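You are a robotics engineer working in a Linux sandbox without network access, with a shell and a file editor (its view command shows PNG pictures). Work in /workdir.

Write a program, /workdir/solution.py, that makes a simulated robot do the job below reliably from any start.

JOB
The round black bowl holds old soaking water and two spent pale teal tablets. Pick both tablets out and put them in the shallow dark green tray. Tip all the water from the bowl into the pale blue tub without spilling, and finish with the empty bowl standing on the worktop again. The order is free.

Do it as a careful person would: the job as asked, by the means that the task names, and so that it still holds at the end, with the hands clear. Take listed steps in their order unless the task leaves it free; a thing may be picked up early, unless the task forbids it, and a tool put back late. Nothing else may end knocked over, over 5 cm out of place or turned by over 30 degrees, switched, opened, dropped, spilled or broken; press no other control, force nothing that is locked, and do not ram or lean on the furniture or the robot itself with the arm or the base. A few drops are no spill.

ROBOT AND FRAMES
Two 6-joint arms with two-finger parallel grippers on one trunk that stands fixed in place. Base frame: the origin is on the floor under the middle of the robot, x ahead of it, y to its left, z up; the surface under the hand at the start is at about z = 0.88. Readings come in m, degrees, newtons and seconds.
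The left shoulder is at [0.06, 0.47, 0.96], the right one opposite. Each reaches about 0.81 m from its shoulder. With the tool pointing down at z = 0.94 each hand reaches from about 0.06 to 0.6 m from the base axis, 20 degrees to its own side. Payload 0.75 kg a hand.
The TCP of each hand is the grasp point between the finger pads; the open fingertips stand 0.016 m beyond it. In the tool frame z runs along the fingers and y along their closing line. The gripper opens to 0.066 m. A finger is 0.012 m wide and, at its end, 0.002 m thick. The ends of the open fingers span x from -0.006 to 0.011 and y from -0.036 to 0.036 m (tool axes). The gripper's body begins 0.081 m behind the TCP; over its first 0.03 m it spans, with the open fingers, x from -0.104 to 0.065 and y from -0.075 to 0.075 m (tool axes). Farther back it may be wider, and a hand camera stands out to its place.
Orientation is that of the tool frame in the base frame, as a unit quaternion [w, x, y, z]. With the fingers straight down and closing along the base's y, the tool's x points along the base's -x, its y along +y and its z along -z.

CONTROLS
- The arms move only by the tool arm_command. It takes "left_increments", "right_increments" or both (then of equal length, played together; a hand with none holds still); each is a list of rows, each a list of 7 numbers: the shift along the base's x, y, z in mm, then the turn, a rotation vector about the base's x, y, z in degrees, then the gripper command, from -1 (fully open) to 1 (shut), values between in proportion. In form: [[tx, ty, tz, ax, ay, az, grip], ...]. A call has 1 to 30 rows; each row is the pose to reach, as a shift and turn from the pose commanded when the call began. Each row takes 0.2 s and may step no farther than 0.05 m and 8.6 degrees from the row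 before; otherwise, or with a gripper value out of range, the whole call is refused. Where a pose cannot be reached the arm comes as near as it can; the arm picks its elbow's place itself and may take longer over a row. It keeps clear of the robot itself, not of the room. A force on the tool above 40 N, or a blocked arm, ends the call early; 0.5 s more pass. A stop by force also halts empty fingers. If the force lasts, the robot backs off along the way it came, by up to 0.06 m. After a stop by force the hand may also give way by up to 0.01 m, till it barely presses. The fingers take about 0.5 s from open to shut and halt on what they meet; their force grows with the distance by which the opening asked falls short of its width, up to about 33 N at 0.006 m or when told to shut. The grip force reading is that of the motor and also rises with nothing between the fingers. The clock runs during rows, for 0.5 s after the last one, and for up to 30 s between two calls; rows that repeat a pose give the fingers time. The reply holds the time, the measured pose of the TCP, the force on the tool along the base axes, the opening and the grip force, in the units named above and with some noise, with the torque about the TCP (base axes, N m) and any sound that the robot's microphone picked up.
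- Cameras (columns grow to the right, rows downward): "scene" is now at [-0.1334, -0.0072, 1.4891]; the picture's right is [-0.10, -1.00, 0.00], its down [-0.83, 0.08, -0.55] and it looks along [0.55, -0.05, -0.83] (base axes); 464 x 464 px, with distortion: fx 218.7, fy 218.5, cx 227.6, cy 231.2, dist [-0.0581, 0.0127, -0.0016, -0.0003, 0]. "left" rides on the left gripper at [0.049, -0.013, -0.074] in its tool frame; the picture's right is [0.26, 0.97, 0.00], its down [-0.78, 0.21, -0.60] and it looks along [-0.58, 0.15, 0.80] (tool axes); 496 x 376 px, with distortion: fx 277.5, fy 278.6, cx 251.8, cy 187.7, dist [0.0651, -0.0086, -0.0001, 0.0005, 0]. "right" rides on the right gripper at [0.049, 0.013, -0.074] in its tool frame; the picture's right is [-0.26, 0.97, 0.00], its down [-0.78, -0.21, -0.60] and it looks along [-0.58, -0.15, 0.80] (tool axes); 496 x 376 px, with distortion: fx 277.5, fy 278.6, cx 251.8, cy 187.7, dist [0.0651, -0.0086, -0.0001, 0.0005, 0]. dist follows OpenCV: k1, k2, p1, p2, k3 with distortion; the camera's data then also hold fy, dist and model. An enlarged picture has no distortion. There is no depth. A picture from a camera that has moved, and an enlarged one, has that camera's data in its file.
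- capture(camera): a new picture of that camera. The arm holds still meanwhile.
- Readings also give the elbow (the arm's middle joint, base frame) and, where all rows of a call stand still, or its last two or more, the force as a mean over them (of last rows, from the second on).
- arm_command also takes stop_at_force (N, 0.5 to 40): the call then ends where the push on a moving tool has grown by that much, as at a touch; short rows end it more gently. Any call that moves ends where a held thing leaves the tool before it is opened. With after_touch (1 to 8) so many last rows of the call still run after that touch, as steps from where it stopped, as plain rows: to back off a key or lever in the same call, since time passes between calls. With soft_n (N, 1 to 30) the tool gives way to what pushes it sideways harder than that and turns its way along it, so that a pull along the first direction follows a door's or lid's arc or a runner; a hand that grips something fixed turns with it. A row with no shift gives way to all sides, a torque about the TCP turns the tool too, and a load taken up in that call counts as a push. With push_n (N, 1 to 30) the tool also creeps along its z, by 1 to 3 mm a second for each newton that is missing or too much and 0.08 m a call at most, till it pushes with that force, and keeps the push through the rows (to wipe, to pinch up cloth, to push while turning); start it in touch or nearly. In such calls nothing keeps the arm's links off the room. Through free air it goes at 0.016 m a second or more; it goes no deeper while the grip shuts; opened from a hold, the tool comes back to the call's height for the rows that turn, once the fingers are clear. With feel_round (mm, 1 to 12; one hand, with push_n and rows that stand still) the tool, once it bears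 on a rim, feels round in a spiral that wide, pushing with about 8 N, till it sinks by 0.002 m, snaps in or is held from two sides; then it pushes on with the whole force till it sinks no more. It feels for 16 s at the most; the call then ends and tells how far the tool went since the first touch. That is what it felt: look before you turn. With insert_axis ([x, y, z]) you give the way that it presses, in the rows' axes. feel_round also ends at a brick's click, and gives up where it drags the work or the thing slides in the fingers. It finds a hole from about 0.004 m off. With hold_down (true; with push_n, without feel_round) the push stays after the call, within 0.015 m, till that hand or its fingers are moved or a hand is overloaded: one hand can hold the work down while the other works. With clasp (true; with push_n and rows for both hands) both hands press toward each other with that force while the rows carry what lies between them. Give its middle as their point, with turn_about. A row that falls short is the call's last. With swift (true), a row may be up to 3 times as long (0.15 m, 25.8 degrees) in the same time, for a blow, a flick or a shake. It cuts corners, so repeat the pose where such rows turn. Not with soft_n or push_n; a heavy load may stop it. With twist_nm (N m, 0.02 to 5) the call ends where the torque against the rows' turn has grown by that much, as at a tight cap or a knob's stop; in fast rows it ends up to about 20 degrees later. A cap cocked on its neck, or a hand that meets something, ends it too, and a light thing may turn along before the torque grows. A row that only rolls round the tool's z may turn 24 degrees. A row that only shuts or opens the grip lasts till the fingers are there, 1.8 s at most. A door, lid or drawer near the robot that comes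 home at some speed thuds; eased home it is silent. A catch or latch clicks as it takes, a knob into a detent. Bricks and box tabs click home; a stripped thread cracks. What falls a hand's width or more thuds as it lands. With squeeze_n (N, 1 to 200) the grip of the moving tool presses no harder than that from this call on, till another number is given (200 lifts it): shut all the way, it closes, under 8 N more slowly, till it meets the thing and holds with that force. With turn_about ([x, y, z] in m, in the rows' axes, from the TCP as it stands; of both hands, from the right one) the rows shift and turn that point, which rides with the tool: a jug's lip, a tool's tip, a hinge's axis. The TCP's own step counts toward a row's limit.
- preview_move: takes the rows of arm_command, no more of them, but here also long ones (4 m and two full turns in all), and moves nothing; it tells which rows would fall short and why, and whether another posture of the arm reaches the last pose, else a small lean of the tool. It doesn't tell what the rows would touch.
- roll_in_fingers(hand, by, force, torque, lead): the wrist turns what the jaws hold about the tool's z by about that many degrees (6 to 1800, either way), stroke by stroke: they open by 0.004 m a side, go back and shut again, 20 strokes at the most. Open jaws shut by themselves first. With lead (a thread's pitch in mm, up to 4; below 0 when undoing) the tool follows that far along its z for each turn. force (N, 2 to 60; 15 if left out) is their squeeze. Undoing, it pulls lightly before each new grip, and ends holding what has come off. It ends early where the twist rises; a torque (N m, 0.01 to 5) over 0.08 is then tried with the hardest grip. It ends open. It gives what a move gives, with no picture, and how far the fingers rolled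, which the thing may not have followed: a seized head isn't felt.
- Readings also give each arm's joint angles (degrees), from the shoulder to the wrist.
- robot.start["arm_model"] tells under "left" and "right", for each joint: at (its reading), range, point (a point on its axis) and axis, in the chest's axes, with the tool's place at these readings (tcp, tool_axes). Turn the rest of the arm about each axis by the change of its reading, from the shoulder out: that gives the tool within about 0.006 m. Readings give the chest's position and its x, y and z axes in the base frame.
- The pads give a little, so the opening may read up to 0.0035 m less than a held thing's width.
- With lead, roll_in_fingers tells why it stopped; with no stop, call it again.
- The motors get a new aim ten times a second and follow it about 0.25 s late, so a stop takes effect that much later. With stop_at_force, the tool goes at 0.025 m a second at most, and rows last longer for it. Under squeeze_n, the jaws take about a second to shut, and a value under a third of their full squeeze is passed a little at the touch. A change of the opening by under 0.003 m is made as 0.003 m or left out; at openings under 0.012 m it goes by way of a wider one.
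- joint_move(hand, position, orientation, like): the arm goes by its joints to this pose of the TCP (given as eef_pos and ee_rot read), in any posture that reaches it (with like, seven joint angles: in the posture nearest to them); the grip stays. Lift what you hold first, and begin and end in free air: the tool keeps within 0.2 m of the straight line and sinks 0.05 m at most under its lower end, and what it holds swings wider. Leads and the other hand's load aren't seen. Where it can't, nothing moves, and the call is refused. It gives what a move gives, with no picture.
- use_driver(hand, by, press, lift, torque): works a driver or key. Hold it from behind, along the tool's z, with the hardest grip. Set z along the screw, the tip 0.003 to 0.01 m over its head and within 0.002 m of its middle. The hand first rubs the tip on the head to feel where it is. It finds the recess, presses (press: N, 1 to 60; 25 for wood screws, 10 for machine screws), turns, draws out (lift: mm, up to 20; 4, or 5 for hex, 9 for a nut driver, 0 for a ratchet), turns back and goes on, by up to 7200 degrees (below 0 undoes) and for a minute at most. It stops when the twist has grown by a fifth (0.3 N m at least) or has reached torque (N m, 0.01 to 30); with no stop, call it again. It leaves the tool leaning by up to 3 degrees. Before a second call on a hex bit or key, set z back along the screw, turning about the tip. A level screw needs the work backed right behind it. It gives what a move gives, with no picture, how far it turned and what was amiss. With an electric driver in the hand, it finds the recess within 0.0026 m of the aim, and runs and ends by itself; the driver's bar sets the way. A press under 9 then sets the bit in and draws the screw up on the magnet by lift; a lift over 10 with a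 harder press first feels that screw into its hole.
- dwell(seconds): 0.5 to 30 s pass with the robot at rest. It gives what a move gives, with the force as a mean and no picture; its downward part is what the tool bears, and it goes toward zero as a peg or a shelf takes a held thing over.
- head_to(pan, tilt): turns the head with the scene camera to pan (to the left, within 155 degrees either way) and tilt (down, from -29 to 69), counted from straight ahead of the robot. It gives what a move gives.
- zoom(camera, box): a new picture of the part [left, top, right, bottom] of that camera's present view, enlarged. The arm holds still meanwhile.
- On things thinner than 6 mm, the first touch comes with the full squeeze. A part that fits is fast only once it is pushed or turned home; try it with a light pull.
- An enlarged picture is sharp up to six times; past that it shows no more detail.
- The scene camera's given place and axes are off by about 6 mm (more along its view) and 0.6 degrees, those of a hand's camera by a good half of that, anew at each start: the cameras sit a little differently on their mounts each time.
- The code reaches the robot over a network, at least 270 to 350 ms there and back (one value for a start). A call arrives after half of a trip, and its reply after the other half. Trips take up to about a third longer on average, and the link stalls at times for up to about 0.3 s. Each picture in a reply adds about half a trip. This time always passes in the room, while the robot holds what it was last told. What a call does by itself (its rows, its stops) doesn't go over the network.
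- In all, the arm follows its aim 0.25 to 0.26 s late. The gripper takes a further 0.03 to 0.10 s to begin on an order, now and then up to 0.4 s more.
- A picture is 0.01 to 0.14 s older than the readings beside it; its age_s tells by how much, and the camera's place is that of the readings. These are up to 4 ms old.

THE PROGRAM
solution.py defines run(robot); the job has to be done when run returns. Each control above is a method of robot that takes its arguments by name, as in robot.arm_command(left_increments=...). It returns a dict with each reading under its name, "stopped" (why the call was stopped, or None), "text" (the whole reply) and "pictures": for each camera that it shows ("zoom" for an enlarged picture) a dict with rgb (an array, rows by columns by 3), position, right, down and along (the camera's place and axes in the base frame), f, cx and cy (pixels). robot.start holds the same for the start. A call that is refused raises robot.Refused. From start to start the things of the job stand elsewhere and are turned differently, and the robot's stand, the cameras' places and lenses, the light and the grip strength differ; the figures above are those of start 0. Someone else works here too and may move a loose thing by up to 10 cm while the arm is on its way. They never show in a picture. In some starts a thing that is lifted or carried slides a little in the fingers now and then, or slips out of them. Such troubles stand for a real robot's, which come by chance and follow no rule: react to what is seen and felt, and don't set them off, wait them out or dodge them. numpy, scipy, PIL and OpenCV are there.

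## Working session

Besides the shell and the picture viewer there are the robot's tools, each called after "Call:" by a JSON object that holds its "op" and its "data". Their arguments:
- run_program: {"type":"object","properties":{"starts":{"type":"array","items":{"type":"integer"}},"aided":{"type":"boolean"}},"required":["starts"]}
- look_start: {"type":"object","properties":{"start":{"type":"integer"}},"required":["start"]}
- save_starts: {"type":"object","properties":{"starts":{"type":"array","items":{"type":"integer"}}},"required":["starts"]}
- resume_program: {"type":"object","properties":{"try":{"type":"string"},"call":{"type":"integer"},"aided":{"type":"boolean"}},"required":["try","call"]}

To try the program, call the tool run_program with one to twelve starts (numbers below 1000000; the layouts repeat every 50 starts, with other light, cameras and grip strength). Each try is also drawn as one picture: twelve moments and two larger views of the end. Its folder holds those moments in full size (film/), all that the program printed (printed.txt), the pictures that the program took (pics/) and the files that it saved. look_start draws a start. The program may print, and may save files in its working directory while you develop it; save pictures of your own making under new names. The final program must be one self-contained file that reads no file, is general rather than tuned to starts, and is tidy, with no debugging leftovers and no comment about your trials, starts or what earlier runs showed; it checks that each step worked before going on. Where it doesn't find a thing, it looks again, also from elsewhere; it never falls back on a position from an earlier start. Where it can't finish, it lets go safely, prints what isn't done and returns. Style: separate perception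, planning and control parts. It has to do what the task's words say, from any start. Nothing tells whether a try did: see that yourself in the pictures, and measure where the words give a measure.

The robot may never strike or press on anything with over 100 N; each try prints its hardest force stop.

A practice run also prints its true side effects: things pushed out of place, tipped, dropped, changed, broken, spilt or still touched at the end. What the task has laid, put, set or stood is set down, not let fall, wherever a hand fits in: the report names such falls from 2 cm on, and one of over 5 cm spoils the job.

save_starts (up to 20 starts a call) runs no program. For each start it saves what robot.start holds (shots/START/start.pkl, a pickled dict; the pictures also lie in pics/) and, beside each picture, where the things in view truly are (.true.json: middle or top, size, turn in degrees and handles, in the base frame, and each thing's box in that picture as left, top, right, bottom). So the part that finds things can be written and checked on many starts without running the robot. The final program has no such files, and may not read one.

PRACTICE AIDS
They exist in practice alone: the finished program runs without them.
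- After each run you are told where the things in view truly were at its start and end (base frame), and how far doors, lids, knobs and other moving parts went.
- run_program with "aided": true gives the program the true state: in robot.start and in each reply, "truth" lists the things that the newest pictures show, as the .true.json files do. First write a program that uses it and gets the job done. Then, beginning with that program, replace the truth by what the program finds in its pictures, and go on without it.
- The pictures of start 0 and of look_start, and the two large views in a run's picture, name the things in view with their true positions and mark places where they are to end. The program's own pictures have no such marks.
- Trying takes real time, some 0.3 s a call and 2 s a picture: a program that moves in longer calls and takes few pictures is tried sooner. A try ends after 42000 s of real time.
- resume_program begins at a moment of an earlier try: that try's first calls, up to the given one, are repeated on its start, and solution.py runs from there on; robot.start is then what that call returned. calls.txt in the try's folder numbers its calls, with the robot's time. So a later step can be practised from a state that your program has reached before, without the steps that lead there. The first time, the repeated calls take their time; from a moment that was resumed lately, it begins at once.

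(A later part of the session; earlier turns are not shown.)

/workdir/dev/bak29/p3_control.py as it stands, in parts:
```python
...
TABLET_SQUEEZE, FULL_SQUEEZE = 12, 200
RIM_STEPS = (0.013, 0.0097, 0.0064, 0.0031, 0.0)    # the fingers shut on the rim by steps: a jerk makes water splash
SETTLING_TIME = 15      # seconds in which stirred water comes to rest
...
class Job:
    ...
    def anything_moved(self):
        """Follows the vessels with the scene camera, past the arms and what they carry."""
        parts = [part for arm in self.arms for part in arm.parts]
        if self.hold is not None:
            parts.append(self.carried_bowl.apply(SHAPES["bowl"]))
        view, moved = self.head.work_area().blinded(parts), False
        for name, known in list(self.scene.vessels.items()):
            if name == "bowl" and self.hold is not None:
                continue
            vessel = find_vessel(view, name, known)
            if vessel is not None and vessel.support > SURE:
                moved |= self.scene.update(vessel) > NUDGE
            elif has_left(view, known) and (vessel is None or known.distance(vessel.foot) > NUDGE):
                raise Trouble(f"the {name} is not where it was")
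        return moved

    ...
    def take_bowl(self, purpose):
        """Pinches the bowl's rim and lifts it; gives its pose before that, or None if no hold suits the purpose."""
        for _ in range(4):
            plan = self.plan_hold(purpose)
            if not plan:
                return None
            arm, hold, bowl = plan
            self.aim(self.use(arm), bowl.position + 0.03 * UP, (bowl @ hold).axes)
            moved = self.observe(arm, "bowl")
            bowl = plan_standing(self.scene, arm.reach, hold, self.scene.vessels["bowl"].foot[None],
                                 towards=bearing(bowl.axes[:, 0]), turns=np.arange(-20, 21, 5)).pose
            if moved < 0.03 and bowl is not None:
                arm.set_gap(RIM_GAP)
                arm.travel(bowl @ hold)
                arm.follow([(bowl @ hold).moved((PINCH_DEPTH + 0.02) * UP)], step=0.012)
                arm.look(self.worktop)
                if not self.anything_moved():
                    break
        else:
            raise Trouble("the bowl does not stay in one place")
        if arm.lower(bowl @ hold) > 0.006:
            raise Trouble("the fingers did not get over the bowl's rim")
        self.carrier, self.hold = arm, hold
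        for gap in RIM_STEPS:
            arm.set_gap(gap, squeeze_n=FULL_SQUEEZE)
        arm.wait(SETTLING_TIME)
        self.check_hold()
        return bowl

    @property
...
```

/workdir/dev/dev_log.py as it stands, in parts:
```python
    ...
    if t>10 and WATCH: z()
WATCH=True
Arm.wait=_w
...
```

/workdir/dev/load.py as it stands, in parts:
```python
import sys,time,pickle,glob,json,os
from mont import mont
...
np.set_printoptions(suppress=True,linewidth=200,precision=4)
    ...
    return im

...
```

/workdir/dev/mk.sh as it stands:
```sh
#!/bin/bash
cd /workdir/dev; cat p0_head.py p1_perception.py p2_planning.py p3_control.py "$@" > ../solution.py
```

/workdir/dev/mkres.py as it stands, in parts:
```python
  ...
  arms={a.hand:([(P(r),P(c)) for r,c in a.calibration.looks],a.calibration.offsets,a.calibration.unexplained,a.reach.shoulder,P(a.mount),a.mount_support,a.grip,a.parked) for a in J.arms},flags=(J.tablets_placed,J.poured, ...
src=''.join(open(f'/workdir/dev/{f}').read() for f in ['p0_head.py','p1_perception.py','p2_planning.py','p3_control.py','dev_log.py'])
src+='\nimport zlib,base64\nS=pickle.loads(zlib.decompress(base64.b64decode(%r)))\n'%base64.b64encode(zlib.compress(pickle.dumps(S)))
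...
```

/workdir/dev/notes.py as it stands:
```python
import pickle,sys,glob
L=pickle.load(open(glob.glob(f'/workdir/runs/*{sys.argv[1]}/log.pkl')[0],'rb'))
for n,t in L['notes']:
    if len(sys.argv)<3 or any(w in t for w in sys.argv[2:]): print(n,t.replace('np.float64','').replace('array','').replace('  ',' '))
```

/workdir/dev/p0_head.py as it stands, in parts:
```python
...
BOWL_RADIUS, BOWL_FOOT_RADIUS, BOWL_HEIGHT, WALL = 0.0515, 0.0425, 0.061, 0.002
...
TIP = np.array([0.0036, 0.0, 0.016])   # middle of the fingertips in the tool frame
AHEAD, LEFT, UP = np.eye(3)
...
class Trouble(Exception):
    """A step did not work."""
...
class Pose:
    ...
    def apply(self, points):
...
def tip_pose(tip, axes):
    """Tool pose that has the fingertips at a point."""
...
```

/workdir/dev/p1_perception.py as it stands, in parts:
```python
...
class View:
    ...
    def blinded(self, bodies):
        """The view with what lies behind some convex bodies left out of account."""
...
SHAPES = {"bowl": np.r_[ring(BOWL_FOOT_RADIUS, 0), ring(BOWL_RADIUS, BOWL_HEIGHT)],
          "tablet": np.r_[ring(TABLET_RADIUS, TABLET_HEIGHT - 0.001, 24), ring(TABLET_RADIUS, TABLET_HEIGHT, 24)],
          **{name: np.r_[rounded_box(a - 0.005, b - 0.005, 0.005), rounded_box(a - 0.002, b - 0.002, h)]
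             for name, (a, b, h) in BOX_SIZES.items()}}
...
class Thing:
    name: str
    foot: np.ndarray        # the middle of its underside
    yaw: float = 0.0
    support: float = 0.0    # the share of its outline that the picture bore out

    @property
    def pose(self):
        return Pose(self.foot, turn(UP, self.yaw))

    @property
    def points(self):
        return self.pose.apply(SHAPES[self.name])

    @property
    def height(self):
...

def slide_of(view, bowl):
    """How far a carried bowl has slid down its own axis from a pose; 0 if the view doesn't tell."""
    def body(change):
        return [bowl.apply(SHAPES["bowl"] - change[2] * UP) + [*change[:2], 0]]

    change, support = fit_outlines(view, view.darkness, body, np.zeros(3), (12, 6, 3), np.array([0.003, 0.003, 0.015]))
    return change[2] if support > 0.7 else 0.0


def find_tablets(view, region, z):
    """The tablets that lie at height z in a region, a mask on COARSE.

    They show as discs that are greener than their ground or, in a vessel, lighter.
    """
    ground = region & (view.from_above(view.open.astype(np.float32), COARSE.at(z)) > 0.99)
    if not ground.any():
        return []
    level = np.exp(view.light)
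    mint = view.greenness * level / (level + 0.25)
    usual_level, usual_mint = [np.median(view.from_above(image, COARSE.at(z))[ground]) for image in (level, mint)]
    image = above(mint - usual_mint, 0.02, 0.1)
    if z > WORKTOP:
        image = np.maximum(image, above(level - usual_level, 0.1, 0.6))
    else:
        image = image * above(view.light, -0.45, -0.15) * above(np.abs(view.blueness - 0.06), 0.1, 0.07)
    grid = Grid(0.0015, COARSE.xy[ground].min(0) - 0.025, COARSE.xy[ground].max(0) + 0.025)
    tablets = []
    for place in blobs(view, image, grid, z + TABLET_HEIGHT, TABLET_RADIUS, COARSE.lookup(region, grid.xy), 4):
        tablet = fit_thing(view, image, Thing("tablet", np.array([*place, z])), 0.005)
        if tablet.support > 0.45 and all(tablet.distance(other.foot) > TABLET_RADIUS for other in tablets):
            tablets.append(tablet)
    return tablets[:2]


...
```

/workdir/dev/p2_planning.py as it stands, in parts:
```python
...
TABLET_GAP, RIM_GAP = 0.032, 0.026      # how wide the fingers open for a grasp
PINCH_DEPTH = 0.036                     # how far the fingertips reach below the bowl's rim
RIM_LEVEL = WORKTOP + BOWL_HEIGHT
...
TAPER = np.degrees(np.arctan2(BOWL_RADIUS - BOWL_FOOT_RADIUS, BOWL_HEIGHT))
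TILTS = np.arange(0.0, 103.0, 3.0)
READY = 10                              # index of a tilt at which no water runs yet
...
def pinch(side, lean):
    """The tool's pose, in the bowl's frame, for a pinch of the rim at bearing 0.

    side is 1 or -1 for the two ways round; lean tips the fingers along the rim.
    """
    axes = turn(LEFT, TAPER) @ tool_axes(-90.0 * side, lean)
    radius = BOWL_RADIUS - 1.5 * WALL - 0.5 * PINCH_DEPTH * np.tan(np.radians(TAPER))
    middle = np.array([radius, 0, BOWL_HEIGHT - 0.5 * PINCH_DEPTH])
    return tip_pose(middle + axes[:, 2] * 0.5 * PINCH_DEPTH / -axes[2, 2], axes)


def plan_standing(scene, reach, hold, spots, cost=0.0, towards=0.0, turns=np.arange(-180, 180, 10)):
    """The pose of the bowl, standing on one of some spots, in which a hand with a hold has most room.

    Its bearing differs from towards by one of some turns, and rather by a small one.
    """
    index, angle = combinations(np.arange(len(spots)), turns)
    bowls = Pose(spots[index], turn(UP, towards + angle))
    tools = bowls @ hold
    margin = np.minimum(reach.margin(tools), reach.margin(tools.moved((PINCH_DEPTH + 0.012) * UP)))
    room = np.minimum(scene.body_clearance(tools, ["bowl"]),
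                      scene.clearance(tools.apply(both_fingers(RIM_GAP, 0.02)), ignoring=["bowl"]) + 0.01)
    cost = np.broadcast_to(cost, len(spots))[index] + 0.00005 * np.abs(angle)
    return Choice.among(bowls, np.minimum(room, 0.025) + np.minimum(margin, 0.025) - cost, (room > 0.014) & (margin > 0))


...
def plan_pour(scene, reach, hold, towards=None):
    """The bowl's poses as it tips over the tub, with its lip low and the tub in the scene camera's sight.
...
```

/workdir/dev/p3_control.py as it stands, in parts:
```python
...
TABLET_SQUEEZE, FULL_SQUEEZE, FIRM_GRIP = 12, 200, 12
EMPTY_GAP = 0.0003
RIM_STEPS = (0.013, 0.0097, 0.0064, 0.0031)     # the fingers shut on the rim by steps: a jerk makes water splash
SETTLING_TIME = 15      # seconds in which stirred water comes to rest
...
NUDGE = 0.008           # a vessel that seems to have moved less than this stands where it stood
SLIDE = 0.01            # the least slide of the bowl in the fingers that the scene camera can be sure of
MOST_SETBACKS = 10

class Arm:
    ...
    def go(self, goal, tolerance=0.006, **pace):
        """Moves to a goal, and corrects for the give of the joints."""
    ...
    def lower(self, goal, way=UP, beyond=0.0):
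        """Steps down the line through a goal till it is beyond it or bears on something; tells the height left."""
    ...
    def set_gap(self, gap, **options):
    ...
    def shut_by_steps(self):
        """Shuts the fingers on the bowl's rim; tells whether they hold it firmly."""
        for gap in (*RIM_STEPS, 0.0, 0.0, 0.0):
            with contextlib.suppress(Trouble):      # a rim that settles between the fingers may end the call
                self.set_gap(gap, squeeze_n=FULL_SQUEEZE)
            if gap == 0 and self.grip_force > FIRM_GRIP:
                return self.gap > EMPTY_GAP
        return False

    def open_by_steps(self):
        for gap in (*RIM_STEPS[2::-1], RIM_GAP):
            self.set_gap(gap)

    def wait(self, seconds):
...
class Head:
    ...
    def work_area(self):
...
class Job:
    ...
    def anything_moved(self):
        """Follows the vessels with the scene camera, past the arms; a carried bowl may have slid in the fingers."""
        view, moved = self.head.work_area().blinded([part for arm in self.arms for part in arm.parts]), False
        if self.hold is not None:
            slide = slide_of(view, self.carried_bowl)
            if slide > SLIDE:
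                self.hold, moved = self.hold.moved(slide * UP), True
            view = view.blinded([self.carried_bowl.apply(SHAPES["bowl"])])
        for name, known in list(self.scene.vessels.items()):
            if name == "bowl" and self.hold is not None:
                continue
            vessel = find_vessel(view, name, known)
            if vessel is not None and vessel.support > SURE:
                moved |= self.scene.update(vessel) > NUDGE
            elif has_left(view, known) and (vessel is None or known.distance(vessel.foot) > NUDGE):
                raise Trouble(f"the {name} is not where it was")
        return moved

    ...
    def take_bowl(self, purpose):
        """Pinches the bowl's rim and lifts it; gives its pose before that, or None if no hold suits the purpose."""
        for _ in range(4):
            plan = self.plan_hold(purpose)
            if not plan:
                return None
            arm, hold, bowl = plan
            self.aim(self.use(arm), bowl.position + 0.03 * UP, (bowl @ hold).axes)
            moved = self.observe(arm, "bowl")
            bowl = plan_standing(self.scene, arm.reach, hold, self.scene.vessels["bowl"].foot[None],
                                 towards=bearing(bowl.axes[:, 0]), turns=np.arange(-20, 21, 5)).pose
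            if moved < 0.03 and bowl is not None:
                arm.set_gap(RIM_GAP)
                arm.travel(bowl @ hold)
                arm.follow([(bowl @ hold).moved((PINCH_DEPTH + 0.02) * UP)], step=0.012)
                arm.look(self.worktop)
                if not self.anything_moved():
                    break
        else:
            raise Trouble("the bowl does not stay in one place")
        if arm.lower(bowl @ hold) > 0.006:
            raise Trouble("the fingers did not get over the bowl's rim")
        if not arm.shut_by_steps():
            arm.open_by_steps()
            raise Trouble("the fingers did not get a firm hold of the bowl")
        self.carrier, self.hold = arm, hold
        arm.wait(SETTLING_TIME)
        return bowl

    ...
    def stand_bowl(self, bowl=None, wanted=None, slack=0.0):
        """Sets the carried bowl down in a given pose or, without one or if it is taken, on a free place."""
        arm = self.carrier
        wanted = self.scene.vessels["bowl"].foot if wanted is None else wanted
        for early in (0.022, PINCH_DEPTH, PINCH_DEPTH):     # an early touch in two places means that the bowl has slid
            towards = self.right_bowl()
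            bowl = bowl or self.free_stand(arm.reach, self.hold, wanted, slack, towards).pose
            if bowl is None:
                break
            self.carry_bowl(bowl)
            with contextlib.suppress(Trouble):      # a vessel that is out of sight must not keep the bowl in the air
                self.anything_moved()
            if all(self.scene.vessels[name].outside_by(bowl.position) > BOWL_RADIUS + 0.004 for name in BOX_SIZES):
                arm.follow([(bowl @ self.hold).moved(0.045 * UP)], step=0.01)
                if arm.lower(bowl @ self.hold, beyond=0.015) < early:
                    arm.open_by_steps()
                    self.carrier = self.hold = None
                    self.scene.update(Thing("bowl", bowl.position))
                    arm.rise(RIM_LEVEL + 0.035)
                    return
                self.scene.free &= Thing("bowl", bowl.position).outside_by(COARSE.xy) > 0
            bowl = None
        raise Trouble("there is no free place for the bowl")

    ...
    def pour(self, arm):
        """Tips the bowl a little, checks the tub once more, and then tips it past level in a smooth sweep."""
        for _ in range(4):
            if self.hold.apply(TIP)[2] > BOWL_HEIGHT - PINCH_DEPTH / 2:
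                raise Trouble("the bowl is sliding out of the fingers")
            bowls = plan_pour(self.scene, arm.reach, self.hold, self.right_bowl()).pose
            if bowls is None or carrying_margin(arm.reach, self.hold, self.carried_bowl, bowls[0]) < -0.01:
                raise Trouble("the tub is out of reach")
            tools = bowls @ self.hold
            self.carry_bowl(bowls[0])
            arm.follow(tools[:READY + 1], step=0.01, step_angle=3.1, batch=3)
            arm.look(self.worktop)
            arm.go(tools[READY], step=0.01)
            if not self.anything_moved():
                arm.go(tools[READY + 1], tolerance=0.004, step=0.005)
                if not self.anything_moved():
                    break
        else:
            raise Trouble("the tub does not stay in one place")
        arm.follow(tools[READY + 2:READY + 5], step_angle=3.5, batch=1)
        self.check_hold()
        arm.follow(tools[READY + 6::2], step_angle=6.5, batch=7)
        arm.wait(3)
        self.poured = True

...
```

```bash
cd /workdir/dev; cat > ed.py <<'E'
def sub(f,a,b):
    s=open(f).read(); assert s.count(a)==1,(f,a,s.count(a)); open(f,'w').write(s.replace(a,b))
def cut(f,a,b,new=''):
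    s=open(f).read(); assert s.count(a)==1,(f,a); i=s.index(a); j=s.index(b,i+1); open(f,'w').write(s[:i]+new+s[j:])
H,P,Q,C='p0_head.py','p1_perception.py','p2_planning.py','p3_control.py'
E
python - <<'E'
from ed import *
cut(P,'def slide_of(','def find_tablets(')
cut(C,'SLIDE = 0.01','MOST_SETBACKS = 10')
cut(C,'''        """Follows the vessels with the scene camera, past the arms; a carried''','''        for name, known in list(self.scene.vessels.items()):''','''        """Follows the vessels with the scene camera, past the arms and what they carry."""
        parts = [part for arm in self.arms for part in arm.parts]
        if self.hold is not None:
            parts.append(self.carried_bowl.apply(SHAPES["bowl"]))
        view, moved = self.head.work_area().blinded(parts), False
''')
cut(C,'''            if self.hold.apply(TIP)[2] > BOWL_HEIGHT''','''            bowls = plan_pour(''')
sub(C,'if arm.lower(bowl @ self.hold, beyond=0.015) < early:','if -0.025 < arm.lower(bowl @ self.hold, beyond=0.03) < early:')
cut(C,'''        if arm.lower(bowl @ hold) > 0.006:''','''    @property
    def carried_bowl''','''        self.pinch_rim(arm, hold, bowl)
        arm.wait(SETTLING_TIME)
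        return bowl

    def pinch_rim(self, arm, hold, bowl):
        """Lowers the fingers over the rim and shuts them; where they get no firm hold, they try a little higher."""
        if arm.lower(bowl @ hold) > 0.006:
            raise Trouble("the fingers did not get over the bowl's rim")
        for _ in range(3):
            if arm.shut_by_steps():
                self.carrier, self.hold = arm, hold
                return
            arm.open_by_steps()
            hold = hold.moved(0.003 * UP)
            arm.go(bowl @ hold, tolerance=0.003)
        raise Trouble("the fingers did not get a firm hold of the bowl")

''')
sub(C,'"""Pinches the bowl\'s rim and lifts it; gives its pose before that, or None if no hold suits the purpose."""','"""Takes hold of the bowl; gives the pose in which it stands, or None if no hold suits the purpose."""')
cut(C,'''        for gap in (*RIM_STEPS, 0.0, 0.0, 0.0):''','''    def open_by_steps''','''        for gap in RIM_STEPS:
            with contextlib.suppress(Trouble):      # a rim that settles between the fingers may end the call
                self.set_gap(gap, squeeze_n=FULL_SQUEEZE)
        return self.grip_force > FIRM_GRIP and self.gap > EMPTY_GAP

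''')
sub(C,'RIM_STEPS = (0.013, 0.0097, 0.0064, 0.0031)     #','RIM_STEPS = (0.013, 0.0097, 0.0064, 0.0031, 0.0)    #')
cut(Q,'''    radius = BOWL_RADIUS - 1.5 * WALL''','''def plan_standing''','''    half_depth = 0.5 * np.interp(abs(lean), [10, 30], [PINCH_DEPTH, 0.75 * PINCH_DEPTH])
    middle = np.array([BOWL_RADIUS - 1.5 * WALL - half_depth * np.tan(np.radians(TAPER)), 0, BOWL_HEIGHT - half_depth])
    return tip_pose(middle + axes[:, 2] * half_depth / -axes[2, 2], axes)


''')
sub(Q,"lean tips the fingers along the rim.\n","lean tips the fingers along the rim, which then fit less deep.\n")
sub(Q,"# how far the fingertips reach below the bowl's rim","# how far the fingertips reach below the bowl's rim at most")
E
python t47.py | sed 's/over tray \[[^]]*\]//g' | cut -d'|' -f1,4; sed -i 's/^TILTS = np.arange(0.0, 103.0, 3.0)/TILTS = np.arange(0.0, 115.0, 3.0)/' p2_planning.py; echo;  python t47.py | sed 's/over tray \[[^]]*\]//g' | cut -d'|' -f1,4; for r in 029_start{54,60,11,12,13,14} 031_start{60,17,19,50}; do python notes.py $r lower stand_bowl | grep -B1 stand_bowl | grep lower | cut -c1-52; done
```

```text
1 | right lean -30 rel0 lip 26 route n61 m6 right m34 back n61 m8 
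4 | 0.5 0.7
6 | right lean -0 rel-0 lip 26 route n21 m21 right m26 back n21 m21 
9 | right lean 30 rel0 lip 26 route n19 m33 right m27 back n19 m33 
15 | right lean -20 rel-0 lip 26 route n36 m14 right m29 back n36 m14 
18 | right lean 30 rel0 lip 26 route n27 m16 right m62 back n27 m16 
53 | right lean -20 rel0 lip 26 route n31 m19 right m26 back n31 m19 
58 | right lean -30 rel0 lip 26 route n33 m16 right m22 back n33 m16 
61 | right lean -30 rel0 lip 26 route n27 m14 right m65 back n27 m14 
64 | right lean 30 rel0 lip 26 route n23 m21 right m50 back n23 m20 

1 | right lean -30 rel-0 lip 26 route n61 m6 right m34 back n61 m8 
4 | 0.5 0.8
6 | right lean -0 rel-0 lip 26 route n21 m21 right m22 back n21 m21 
9 | right lean -20 rel0 lip 26 route n26 m16 right m39 back n26 m16 
15 | right lean -20 rel0 lip 26 route n36 m14 right m29 back n36 m14 
18 | right lean 30 rel0 lip 26 route n27 m16 right m47 back n27 m16 
53 | right lean -20 rel0 lip 26 route n29 m27 right m18 back n29 m26 
58 | right lean -30 rel0 lip 26 route n33 m16 right m22 back n33 m16 
61 | right lean -30 rel0 lip 26 route n27 m13 right m62 back n27 m13 
64 | right lean 30 rel0 lip 26 route n23 m21 right m49 back n23 m20 
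162 lower left miss [ 2.  0.3 -0.9] F 14.7 P[0.3994 
262 lower right miss [-0.2 0.6 -5.1] F 12.4 P[0.3687
158 lower right miss [ 1.1 1.9 14.4] F 12.4 P[0.3212
270 lower right miss [ 3. -0.4 17.8] F 21.1 P[0.3825
197 lower right miss [-0.1 1.2 0.9] F 10.7 P[0.2398 
193 lower right miss [2.1 2.1 0. ] F 13.3 P[0.3654 0
158 lower right miss [ 0.3 -0.1 -4.3] F 12.4 P[0.299
251 lower right miss [0.9 1.3 1.2] F 10.6 P[0.3091 0
290 lower right miss [ 0.  1.3 11.6] F 12.0 P[0.2852
260 lower right miss [ 0.1 1.7 -3.8] F 10.0 P[0.3239
215 lower right miss [ 0.7 2. -5.2] F 12.6 P[0.3104 
237 lower right miss [ 1.4 2.1 -0.3] F 9.9 P[0.3683 
233 lower right miss [0.1 0.9 0.9] F 11.7 P[0.304 0.
```

```bash
cd /workdir/dev; sed -i 's/^WATCH=True/WATCH=False/' dev_log.py; ./mk.sh dev_log.py; python -c "import sys; sys.path.insert(0,'..'); import solution"
```

```text
(no output)
```

Call:
{"op": "run_program", "data": {"starts": [15,18,51,52,53,66], "aided": true}}

```text
start 15: the program ran to its end; ended at 390 s after 223 calls; force stops 0; side effects: none; picture: runs/033_start15/film.png
truly, at the start (base frame, m): cleaning tablet middle [0.423, 0.062, 0.888], turned 44.0 degrees; spent battery tray middle [0.399, 0.247, 0.895], turned -69.0 degrees; cleaning tablet middle [0.399, 0.04, 0.888], turned 44.0 degrees; tint bowl middle [0.411, 0.051, 0.91], turned 44.0 degrees; detergent tablet tub middle [0.302, -0.106, 0.897], turned -164.0 degrees; press-on nail holder middle [0.528, 0.28, 0.894], turned -90.0 degrees; nail lamp start button middle [0.543, 0.415, 0.968], slid to -0.0 (shut 0.0, open 0.003); heated hair brush middle [0.548, -0.18, 0.901], turned -90.0 degrees; press-on nail holder middle [0.583, 0.28, 0.894], turned -90.0 degrees; heat mat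 middle [0.548, -0.18, 0.881], turned -90.0 degrees; heated hair brush switch middle [0.548, -0.271, 0.916], slid to -0.0 (shut 0.0, open 0.013)
truly, at the end (base frame, m): cleaning tablet middle [0.418, 0.278, 0.887], turned 61.0 degrees; spent battery tray middle [0.399, 0.247, 0.895], turned -69.0 degrees; cleaning tablet middle [0.398, 0.247, 0.887], turned 23.0 degrees; tint bowl middle [0.415, 0.046, 0.91], turned 45.0 degrees; detergent tablet tub middle [0.302, -0.106, 0.897], turned -164.0 degrees; brush cup middle [0.398, -0.53, 0.928], turned 0.0 degrees; nail lamp start button middle [0.543, 0.415, 0.968], slid to -0.0 (shut 0.0, open 0.003); powder brush middle [0.37, -0.65, 0.888], turned 0.0 degrees; powder brush middle [0.37, -0.685, 0.888], turned 0.0 degrees; comb middle [0.533, -0.45, 0.883], turned -90.0 degrees; nail lamp middle [0.573, 0.46, 0.922], turned -90.0 degrees; nail polish cap middle [0.546, 0.615, 0.936], turned -63.0 degrees; nail polish bottle middle [0.546, 0.615, 0.905], turned -63.0 degrees; nail polish cap middle [0.558, 0.66, 0.936], turned -72.0 degrees; press-on nail holder middle [0.528, 0.28, 0.894], turned -90.0 degrees; nail polish cap middle [0.546, 0.705, 0.936], turned -81.0 degrees
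truly, parts that move: nail lamp start button slides from 0 (shut) to 3 (open) mm: -0 at the start, -0 to -0 on the way, -0 at the end; heated hair brush switch slides from 0 (shut) to 13 (open) mm: -0 at the start, -0 to -0 on the way, -0 at the end; wax warmer dial turns from 0 (shut) to 240 (open) degrees: 0 at the start, 0 to 0 on the way, 0 at the end; powder compact lid turns from 0 (shut) to 125 (open) degrees: -0 at the start, -0 to -0 on the way, -0 at the end; brush washer start button slides from 0 (shut) to 3 (open) mm: -0 at the start, -0 to -0 on the way, -0 at the end; make-up mirror switch slides from 0 (shut) to 13 (open) mm: 0 at the start, 0 to 0 on the way, 0 at the end; felt bit turns from 0 (shut) to 360 (open) degrees: -0 at the start, -0 to -0 on the way, -0 at the end
Done.

start 18: the program ran to its end; ended at 419 s after 256 calls; force stops 0; side effects: none; picture: runs/033_start18/film.png
truly, at the start (base frame, m): cleaning tablet middle [0.279, 0.115, 0.888], turned -126.0 degrees; spent battery tray middle [0.459, 0.06, 0.895], turned 85.0 degrees; cleaning tablet middle [0.297, 0.141, 0.888], turned -126.0 degrees; tint bowl middle [0.288, 0.128, 0.91], turned -126.0 degrees; detergent tablet tub middle [0.321, -0.153, 0.897], turned -45.0 degrees; brush cup middle [0.398, -0.58, 0.928], turned 0.0 degrees; powder brush middle [0.37, -0.7, 0.888], turned 0.0 degrees; comb middle [0.533, -0.5, 0.883], turned -90.0 degrees; nail lamp start button middle [0.543, 0.365, 0.968], slid to -0.0 (shut 0.0, open 0.003); press-on nail holder middle [0.528, 0.23, 0.894], turned -90.0 degrees; powder brush middle [0.37, -0.735, 0.888], turned 0.0 degrees; press-on nail holder middle [0.583, 0.23, 0.894], turned -90.0 degrees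; nail lamp middle [0.573, 0.41, 0.922], turned -90.0 degrees; wig stand middle [0.728, -0.4, 1.048], turned -90.0 degrees; heat mat middle [0.548, -0.23, 0.881], turned -90.0 degrees; heated hair brush middle [0.548, -0.23, 0.901], turned -90.0 degrees
truly, at the end (base frame, m): cleaning tablet middle [0.458, 0.06, 0.887], turned -82.0 degrees; spent battery tray middle [0.459, 0.06, 0.895], turned 85.0 degrees; cleaning tablet middle [0.44, 0.088, 0.887], turned -115.0 degrees; tint bowl middle [0.294, 0.121, 0.91], turned -125.0 degrees; detergent tablet tub middle [0.321, -0.153, 0.897], turned -45.0 degrees; brush cup middle [0.398, -0.58, 0.928], turned 0.0 degrees; nail lamp start button middle [0.543, 0.365, 0.968], slid to -0.0 (shut 0.0, open 0.003); nail polish cap middle [0.546, 0.565, 0.936], turned -63.0 degrees; powder brush middle [0.37, -0.7, 0.888], turned 0.0 degrees; comb middle [0.533, -0.5, 0.883], turned -90.0 degrees; nail polish cap middle [0.558, 0.61, 0.936], turned -72.0 degrees; nail lamp middle [0.573, 0.41, 0.922], turned -90.0 degrees; nail polish bottle middle [0.546, 0.565, 0.905], turned -63.0 degrees; powder brush middle [0.37, -0.735, 0.888], turned 0.0 degrees; nail polish cap middle [0.546, 0.655, 0.936], turned -81.0 degrees; heated hair brush switch middle [0.548, -0.321, 0.916], slid to -0.0 (shut 0.0, open 0.013)
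truly, parts that move: nail lamp start button slides from 0 (shut) to 3 (open) mm: -0 at the start, -0 to -0 on the way, -0 at the end; heated hair brush switch slides from 0 (shut) to 13 (open) mm: -0 at the start, -0 to -0 on the way, -0 at the end; wax warmer dial turns from 0 (shut) to 240 (open) degrees: 0 at the start, 0 to 0 on the way, 0 at the end; powder compact lid turns from 0 (shut) to 125 (open) degrees: -0 at the start, -0 to -0 on the way, -0 at the end; brush washer start button slides from 0 (shut) to 3 (open) mm: -0 at the start, -0 to -0 on the way, -0 at the end; make-up mirror head turns from 0 (shut) to 30 (open) degrees: 0 at the start, 0 to 0 on the way, 0 at the end; felt bit turns from 0 (shut) to 360 (open) degrees: -0 at the start, -0 to -0 on the way, -0 at the end
Setback: the left arm was stopped: stopped in row 3 (left hand): the held thing left the tool; the commanded pose is now the measured one
Setback: the tablet has left the fingers
Done.

start 51: the program ran to its end; ended at 340 s after 201 calls; force stops 0; side effects: none; picture: runs/033_start51/film.png
truly, at the start (base frame, m): cleaning tablet middle [0.337, 0.067, 0.888], turned -14.0 degrees; spent battery tray middle [0.482, 0.038, 0.895], turned 150.0 degrees; cleaning tablet middle [0.305, 0.075, 0.888], turned -14.0 degrees; tint bowl middle [0.321, 0.071, 0.91], turned -14.0 degrees; detergent tablet tub middle [0.338, -0.185, 0.897], turned -133.0 degrees; press-on nail holder middle [0.528, 0.23, 0.894], turned -90.0 degrees; heated hair brush middle [0.548, -0.23, 0.901], turned -90.0 degrees; heat mat middle [0.548, -0.23, 0.881], turned -90.0 degrees; heated hair brush switch middle [0.548, -0.321, 0.916], slid to -0.0 (shut 0.0, open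 0.013); press-on nail holder middle [0.583, 0.23, 0.894], turned -90.0 degrees
truly, at the end (base frame, m): cleaning tablet middle [0.507, 0.04, 0.887], turned -19.0 degrees; spent battery tray middle [0.482, 0.038, 0.895], turned 150.0 degrees; cleaning tablet middle [0.473, 0.043, 0.887], turned -28.0 degrees; tint bowl middle [0.315, 0.071, 0.91], turned -12.0 degrees; detergent tablet tub middle [0.338, -0.185, 0.897], turned -133.0 degrees; brush cup middle [0.398, -0.58, 0.928], turned 0.0 degrees; powder brush middle [0.37, -0.7, 0.888], turned 0.0 degrees; nail polish cap middle [0.546, 0.565, 0.936], turned -63.0 degrees; comb middle [0.533, -0.5, 0.883], turned -90.0 degrees; powder brush middle [0.37, -0.735, 0.888], turned 0.0 degrees; nail polish cap middle [0.558, 0.61, 0.936], turned -72.0 degrees; nail lamp middle [0.573, 0.41, 0.922], turned -90.0 degrees; nail polish bottle middle [0.546, 0.565, 0.905], turned -63.0 degrees; nail polish cap middle [0.546, 0.655, 0.936], turned -81.0 degrees; nail polish bottle middle [0.558, 0.61, 0.905], turned -72.0 degrees; nail polish bottle middle [0.546, 0.655, 0.905], turned -81.0 degrees
truly, parts that move: heated hair brush switch slides from 0 (shut) to 13 (open) mm: -0 at the start, -0 to -0 on the way, -0 at the end; nail lamp start button slides from 0 (shut) to 3 (open) mm: -0 at the start, -0 to -0 on the way, -0 at the end; wax warmer dial turns from 0 (shut) to 240 (open) degrees: 0 at the start, 0 to 0 on the way, 0 at the end; powder compact lid turns from 0 (shut) to 125 (open) degrees: -0 at the start, -0 to -0 on the way, -0 at the end; brush washer start button slides from 0 (shut) to 3 (open) mm: -0 at the start, -0 to -0 on the way, -0 at the end; make-up mirror head turns from 0 (shut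) to 30 (open) degrees: 0 at the start, 0 to 0 on the way, 0 at the end; felt bit turns from 0 (shut) to 360 (open) degrees: -0 at the start, -0 to -0 on the way, -0 at the end; scrub disc turns from 0 (shut) to 360 (open) degrees: -0 at the start, -0 to -0 on the way, -0 at the end
Done.

start 52: the program ran to its end; ended at 343 s after 207 calls; force stops 0; side effects: none; picture: runs/033_start52/film.png
truly, at the start (base frame, m): cleaning tablet middle [0.357, 0.131, 0.888], turned -24.0 degrees; spent battery tray middle [0.514, 0.119, 0.895], turned -67.0 degrees; cleaning tablet middle [0.327, 0.145, 0.888], turned -24.0 degrees; tint bowl middle [0.342, 0.138, 0.91], turned -25.0 degrees; detergent tablet tub middle [0.388, -0.134, 0.897], turned 1.0 degrees; brush cup middle [0.448, -0.53, 0.928], turned 0.0 degrees; powder brush middle [0.42, -0.65, 0.888], turned 0.0 degrees; powder brush middle [0.42, -0.685, 0.888], turned 0.0 degrees; comb middle [0.583, -0.45, 0.883], turned -90.0 degrees; press-on nail holder middle [0.578, 0.28, 0.894], turned -90.0 degrees; nail lamp start button middle [0.593, 0.415, 0.968], slid to -0.0 (shut 0.0, open 0.003)
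truly, at the end (base frame, m): cleaning tablet middle [0.491, 0.132, 0.887], turned -78.0 degrees; spent battery tray middle [0.514, 0.119, 0.895], turned -67.0 degrees; cleaning tablet middle [0.522, 0.115, 0.887], turned -31.0 degrees; tint bowl middle [0.333, 0.135, 0.91], turned -25.0 degrees; detergent tablet tub middle [0.388, -0.134, 0.897], turned 1.0 degrees; brush cup middle [0.448, -0.53, 0.928], turned 0.0 degrees; powder brush middle [0.42, -0.65, 0.888], turned 0.0 degrees; powder brush middle [0.42, -0.685, 0.888], turned 0.0 degrees; comb middle [0.583, -0.45, 0.883], turned -90.0 degrees; nail polish cap middle [0.596, 0.615, 0.936], turned -63.0 degrees; nail lamp middle [0.623, 0.46, 0.922], turned -90.0 degrees; nail polish bottle middle [0.596, 0.615, 0.905], turned -63.0 degrees; nail polish cap middle [0.608, 0.66, 0.936], turned -72.0 degrees; heated hair brush switch middle [0.598, -0.271, 0.916], slid to -0.0 (shut 0.0, open 0.013); press-on nail holder middle [0.578, 0.28, 0.894], turned -90.0 degrees; nail polish cap middle [0.596, 0.705, 0.936], turned -81.0 degrees
truly, parts that move: nail lamp start button slides from 0 (shut) to 3 (open) mm: -0 at the start, -0 to -0 on the way, -0 at the end; heated hair brush switch slides from 0 (shut) to 13 (open) mm: -0 at the start, -0 to -0 on the way, -0 at the end; powder compact lid turns from 0 (shut) to 125 (open) degrees: -0 at the start, -0 to -0 on the way, -0 at the end; make-up mirror switch slides from 0 (shut) to 13 (open) mm: 0 at the start, 0 to 0 on the way, 0 at the end; make-up mirror head turns from 0 (shut) to 30 (open) degrees: 0 at the start, 0 to 0 on the way, 0 at the end; brush washer start button slides from 0 (shut) to 3 (open) mm: -0 at the start, -0 to -0 on the way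, -0 at the end; felt bit turns from 0 (shut) to 360 (open) degrees: -0 at the start, -0 to -0 on the way, -0 at the end
Done.

start 53: the program ran to its end; ended at 602 s after 334 calls; force stops 0; side effects: none; picture: runs/033_start53/film.png
truly, at the start (base frame, m): cleaning tablet middle [0.303, 0.084, 0.888], turned 86.0 degrees; spent battery tray middle [0.472, 0.053, 0.895], turned -86.0 degrees; cleaning tablet middle [0.301, 0.052, 0.888], turned 86.0 degrees; tint bowl middle [0.302, 0.068, 0.91], turned 86.0 degrees; detergent tablet tub middle [0.375, -0.116, 0.897], turned -110.0 degrees; brush cup middle [0.398, -0.58, 0.928], turned 0.0 degrees; powder brush middle [0.37, -0.7, 0.888], turned 0.0 degrees; comb middle [0.533, -0.5, 0.883], turned -90.0 degrees; powder brush middle [0.37, -0.735, 0.888], turned 0.0 degrees; press-on nail holder middle [0.528, 0.23, 0.894], turned -90.0 degrees; nail lamp start button middle [0.543, 0.365, 0.968], slid to -0.0 (shut 0.0, open 0.003); press-on nail holder middle [0.583, 0.23, 0.894], turned -90.0 degrees; heat mat middle [0.548, -0.23, 0.881], turned -90.0 degrees; wig stand middle [0.728, -0.4, 1.048], turned -90.0 degrees; heated hair brush middle [0.548, -0.23, 0.901], turned -90.0 degrees
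truly, at the end (base frame, m): cleaning tablet middle [0.48, 0.051, 0.887], turned 42.0 degrees; spent battery tray middle [0.474, 0.055, 0.895], turned -86.0 degrees; cleaning tablet middle [0.452, 0.019, 0.887], turned 67.0 degrees; tint bowl middle [0.299, 0.058, 0.91], turned 78.0 degrees; detergent tablet tub middle [0.375, -0.116, 0.897], turned -110.0 degrees; brush cup middle [0.398, -0.58, 0.928], turned 0.0 degrees; nail polish cap middle [0.546, 0.565, 0.936], turned -63.0 degrees; comb middle [0.533, -0.5, 0.883], turned -90.0 degrees; powder brush middle [0.37, -0.7, 0.888], turned 0.0 degrees; nail polish cap middle [0.558, 0.61, 0.936], turned -72.0 degrees; heated hair brush switch middle [0.548, -0.321, 0.916], slid to -0.0 (shut 0.0, open 0.013); nail polish bottle middle [0.546, 0.565, 0.905], turned -63.0 degrees; nail polish cap middle [0.546, 0.655, 0.936], turned -81.0 degrees; nail lamp middle [0.573, 0.41, 0.922], turned -90.0 degrees; powder brush middle [0.37, -0.735, 0.888], turned 0.0 degrees; nail polish bottle middle [0.558, 0.61, 0.905], turned -72.0 degrees
truly, parts that move: nail lamp start button slides from 0 (shut) to 3 (open) mm: -0 at the start, -0 to -0 on the way, -0 at the end; heated hair brush switch slides from 0 (shut) to 13 (open) mm: -0 at the start, -0 to -0 on the way, -0 at the end; wax warmer dial turns from 0 (shut) to 240 (open) degrees: 0 at the start, 0 to 0 on the way, 0 at the end; make-up mirror switch slides from 0 (shut) to 13 (open) mm: 0 at the start, 0 to 0 on the way, 0 at the end; powder compact lid turns from 0 (shut) to 125 (open) degrees: -0 at the start, -0 to -0 on the way, -0 at the end; make-up mirror head turns from 0 (shut) to 30 (open) degrees: 0 at the start, 0 to 0 on the way, 0 at the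 end; brush washer start button slides from 0 (shut) to 3 (open) mm: -0 at the start, -0 to -0 on the way, -0 at the end; felt bit turns from 0 (shut) to 360 (open) degrees: -0 at the start, -0 to -0 on the way, -0 at the end
Setback: the left arm was stopped: stopped in row 3 (left hand): the held thing left the tool; the commanded pose is now the measured one
Setback: the right arm was stopped: stopped in row 8 (right hand): the held thing left the tool; the commanded pose is now the measured one
Done.

start 66: the program ran to its end; ended at 382 s after 224 calls; force stops 0; side effects: none; picture: runs/033_start66/film.png
truly, at the start (base frame, m): cleaning tablet middle [0.313, 0.141, 0.888], turned 131.0 degrees; spent battery tray middle [0.494, 0.064, 0.895], turned -76.0 degrees; cleaning tablet middle [0.333, 0.117, 0.888], turned 131.0 degrees; tint bowl middle [0.323, 0.129, 0.91], turned 130.0 degrees; detergent tablet tub middle [0.335, -0.198, 0.897], turned 72.0 degrees; nail lamp start button middle [0.543, 0.365, 0.968], slid to -0.0 (shut 0.0, open 0.003); press-on nail holder middle [0.528, 0.23, 0.894], turned -90.0 degrees; heated hair brush middle [0.548, -0.23, 0.901], turned -90.0 degrees; press-on nail holder middle [0.583, 0.23, 0.894], turned -90.0 degrees; heat mat middle [0.548, -0.23, 0.881], turned -90.0 degrees; nail lamp middle [0.573, 0.41, 0.922], turned -90.0 degrees; heated hair brush switch middle [0.548, -0.321, 0.916], slid to -0.0 (shut 0.0, open 0.013)
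truly, at the end (base frame, m): cleaning tablet middle [0.487, 0.094, 0.887], turned 108.0 degrees; spent battery tray middle [0.494, 0.064, 0.895], turned -76.0 degrees; cleaning tablet middle [0.501, 0.058, 0.887], turned 120.0 degrees; tint bowl middle [0.316, 0.131, 0.91], turned 129.0 degrees; detergent tablet tub middle [0.335, -0.198, 0.897], turned 72.0 degrees; brush cup middle [0.398, -0.58, 0.928], turned 0.0 degrees; nail lamp start button middle [0.543, 0.365, 0.968], slid to -0.0 (shut 0.0, open 0.003); nail polish cap middle [0.546, 0.565, 0.936], turned -63.0 degrees; powder brush middle [0.37, -0.7, 0.888], turned 0.0 degrees; comb middle [0.533, -0.5, 0.883], turned -90.0 degrees; nail polish cap middle [0.558, 0.61, 0.936], turned -72.0 degrees; nail polish bottle middle [0.546, 0.565, 0.905], turned -63.0 degrees; nail lamp middle [0.573, 0.41, 0.922], turned -90.0 degrees; heated hair brush switch middle [0.548, -0.321, 0.916], slid to -0.0 (shut 0.0, open 0.013); powder brush middle [0.37, -0.735, 0.888], turned 0.0 degrees; nail polish cap middle [0.546, 0.655, 0.936], turned -81.0 degrees
truly, parts that move: nail lamp start button slides from 0 (shut) to 3 (open) mm: -0 at the start, -0 to -0 on the way, -0 at the end; heated hair brush switch slides from 0 (shut) to 13 (open) mm: -0 at the start, -0 to -0 on the way, -0 at the end; wax warmer dial turns from 0 (shut) to 240 (open) degrees: 0 at the start, 0 to 0 on the way, 0 at the end; powder compact lid turns from 0 (shut) to 125 (open) degrees: -0 at the start, -0 to -0 on the way, -0 at the end; make-up mirror switch slides from 0 (shut) to 13 (open) mm: 0 at the start, 0 to 0 on the way, 0 at the end; brush washer start button slides from 0 (shut) to 3 (open) mm: -0 at the start, -0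 to -0 on the way, -0 at the end; make-up mirror head turns from 0 (shut) to 30 (open) degrees: 0 at the start, 0 to 0 on the way, 0 at the end; felt bit turns from 0 (shut) to 360 (open) degrees: -0 at the start, -0 to -0 on the way, -0 at the end
Done.
```

```bash
cd /workdir/dev; mkdir -p bak33; cp p0_head.py p1_perception.py p2_planning.py p3_control.py dev_log.py bak33/; python t66.py 033_start{15,18,51,52,53,66}; for r in 18 53; do python notes.py 033_start$r TROUBLE | cut -c1-110; python tr.py 033_start$r | tr '|' '\n' | grep -E 'tab|tray' | tr '\n' '|' | sed 's/ arm_//g' | cut -c1-2300; echo; done; python t28.py 033_start{15,18,51,52,53,66}; python -c "
import cv2; i=cv2.imread('v.png'); cv2.imwrite('v.png',cv2.resize(i,None,fx=.6,fy=.6,interpolation=cv2.INTER_AREA))"
```

```text
033/15 153 r lean -19 gap 5.8 F33 moved 3 t2 carry t [2, 2, 2] max 112 end 3 [0 0 0]
033/18 188 r lean  30 gap 5.6 F33 moved 2 t3 carry t [3, 3, 4] max 107 end 11 [-7  2 -1]
033/51 139 r lean -29 gap 6.7 F25 moved 2 t1 carry t [1, 1, 2] max 113 end 0 [-1  1  0]
033/52 138 r lean -31 gap 6.8 F22 moved 3 t2 carry t [2, 2, 3] max 112 end 3 [ 1  0 -1]
033/53 207 r lean -12 gap 4.3 F25 moved 6 t1 carry t [] max 1 end 0 [-23  22  69]
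033/53 258 r lean  -2 gap 2.3 F25 moved 4 t3 carry t [3, 3, 3] max 113 end 3 [-5 -1 13]
033/66 140 r lean -31 gap 7.0 F19 moved 2 t2 carry t [2, 2, 2] max 108 end 0 [-3  2 -1]
86 place_tablet TROUBLE the left arm was stopped: stopped in row 3 (left hand): the held thing left the tool; 
86 move_tablets TROUBLE the left arm was stopped: stopped in row 3 (left hand): the held thing left the tool; 
1 tab(279 115 888) tab(297 141 888) tray(459 60 895) bowl(288 128 910) tub(321 -153 897) | 35 tab(299 138 888) bowl(290 124 910) | 36 tab(280 123 933 t3) tab(297 141 888) bowl(289 126 910) | 37 tab(286 122 955) | 38 tab(293 120 967 t1) | 39 tab(308 113 966 t1) | 40 tab(323 108 961 t1) | 41 tab(338 102 960 t2) | 42 tab(353 96 959 t2) | 43 tab(364 93 954 t3) | 44 tab(371 90 941 t3) | 45 tab(382 86 930 t3) | 46 tab(399 77 931 t4) | 47 tab(413 74 930 t4) | 48 tab(428 68 930 t5) | 49 tab(443 61 931 t5) | 50 tab(459 56 931 t6) | 52 tab(461 57 927 t6) | 53 tab(459 60 919 t5) | 54 tab(460 60 912 t6) | 55 tab(460 61 905 t5) | 56 tab(459 61 898 t5) | 57 tab(459 60 895 t6) | 58 tab(458 60 889 t5) | 59 tab(458 60 887) | 82 tab(299 141 888) | 84 tab(291 132 931 t2) | 85 tab(292 126 952 t1) | 86 tab(291 132 889 t180) | 130 tab(292 130 888 t180) | 132 tab(290 133 934 t178) bowl(294 128 910) | 133 tab(292 129 954 t180) | 134 tab(300 127 962 t178) | 135 tab(314 123 963 t178) | 136 tab(330 120 956 t179) | 137 tab(344 116 957 t178) | 138 tab(359 111 956 t177) | 139 tab(373 109 952 t177) | 140 tab(382 105 937 t177) | 141 tab(386 104 925 t177) | 142 tab(405 98 925 t176) | 143 tab(417 96 926 t176) | 144 tab(434 92 926 t175) | 145 tab(440 89 926 t175) | 147 tab(440 89 919 t175) | 148 tab(442 87 912 t175) | 149 tab(441 87 904 t175) | 150 tab(440 88 898 t175) | 151 tab(439 87 895 t175) | 153 tab(440 88 891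 t175) | 154 tab(440 88 887 t180) |

45 place_tablet TROUBLE the left arm was stopped: stopped in row 3 (left hand): the held thing left the tool; 
45 move_tablets TROUBLE the left arm was stopped: stopped in row 3 (left hand): the held thing left the tool; 
208 pour TROUBLE the right arm was stopped: stopped in row 8 (right hand): the held thing left the tool; the c
1 tab(303 84 888) tab(301 52 888) tray(472 53 895) bowl(302 68 910) tub(375 -116 897) | 33 tab(305 84 889) tab(299 52 888) bowl(299 68 910) | 34 tab(303 74 947 t1) | 35 tab(303 73 949 t1) | 36 tab(303 71 954 t1) | 37 tab(309 70 959 t1) | 38 tab(327 68 962 t5) | 39 tab(343 67 962 t7) | 40 tab(359 65 968 t11) | 41 tab(374 65 958 t13) | 42 tab(387 62 954 t15) | 43 tab(396 60 941 t17) | 44 tab(405 62 923 t18) | 45 tab(379 59 884 t180) | 92 tab(379 56 884 t180) | 93 tab(372 61 926 t177) | 94 tab(374 55 954 t174) | 95 tab(377 52 945 t173) | 96 tab(390 54 935 t172) | 97 tab(404 54 928 t172) | 98 tab(421 51 926 t170) | 99 tab(436 51 927 t168) | 100 tab(454 48 926 t166) | 101 tab(469 49 927 t164) | 102 tab(478 46 928 t163) | 105 tab(479 48 920 t162) | 106 tab(477 50 913 t163) | 107 tab(478 49 910 t162) | 108 tab(477 49 903 t162) | 109 tab(475 51 896 t163) | 110 tab(480 49 895 t163) | 111 tab(478 50 890 t163) | 112 tab(478 49 888 t180) | 138 tab(295 70 928 t2) bowl(294 75 910) | 139 tab(299 66 954 t2) | 140 tab(306 65 960 t3) | 141 tab(321 60 966 t7) | 142 tab(338 55 970 t10) | 143 tab(351 51 959 t12) | 144 tab(368 46 960 t16) | 145 tab(378 44 954 t18) | 146 tab(392 38 946 t22) | 147 tab(398 38 929 t22) | 148 tab(411 35 925 t26) | 149 tab(427 27 929 t30) | 150 tab(443 24 931 t33) | 151 tab(450 22 930 t35) | 154 tab(451 20 922 t35) | 155 tab(454 19 919 t35) | 156 tab(453 20 912 t34) | 157 tab(452 20 904 t35) | 158 tab(451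 20 899 t35) | 159 tab(451 20 895 t34) | 160 tab(452 20 893 t30) | 161 tab(480 51 887 t180) tab(452 19 887) tray(474 55 895) |
```

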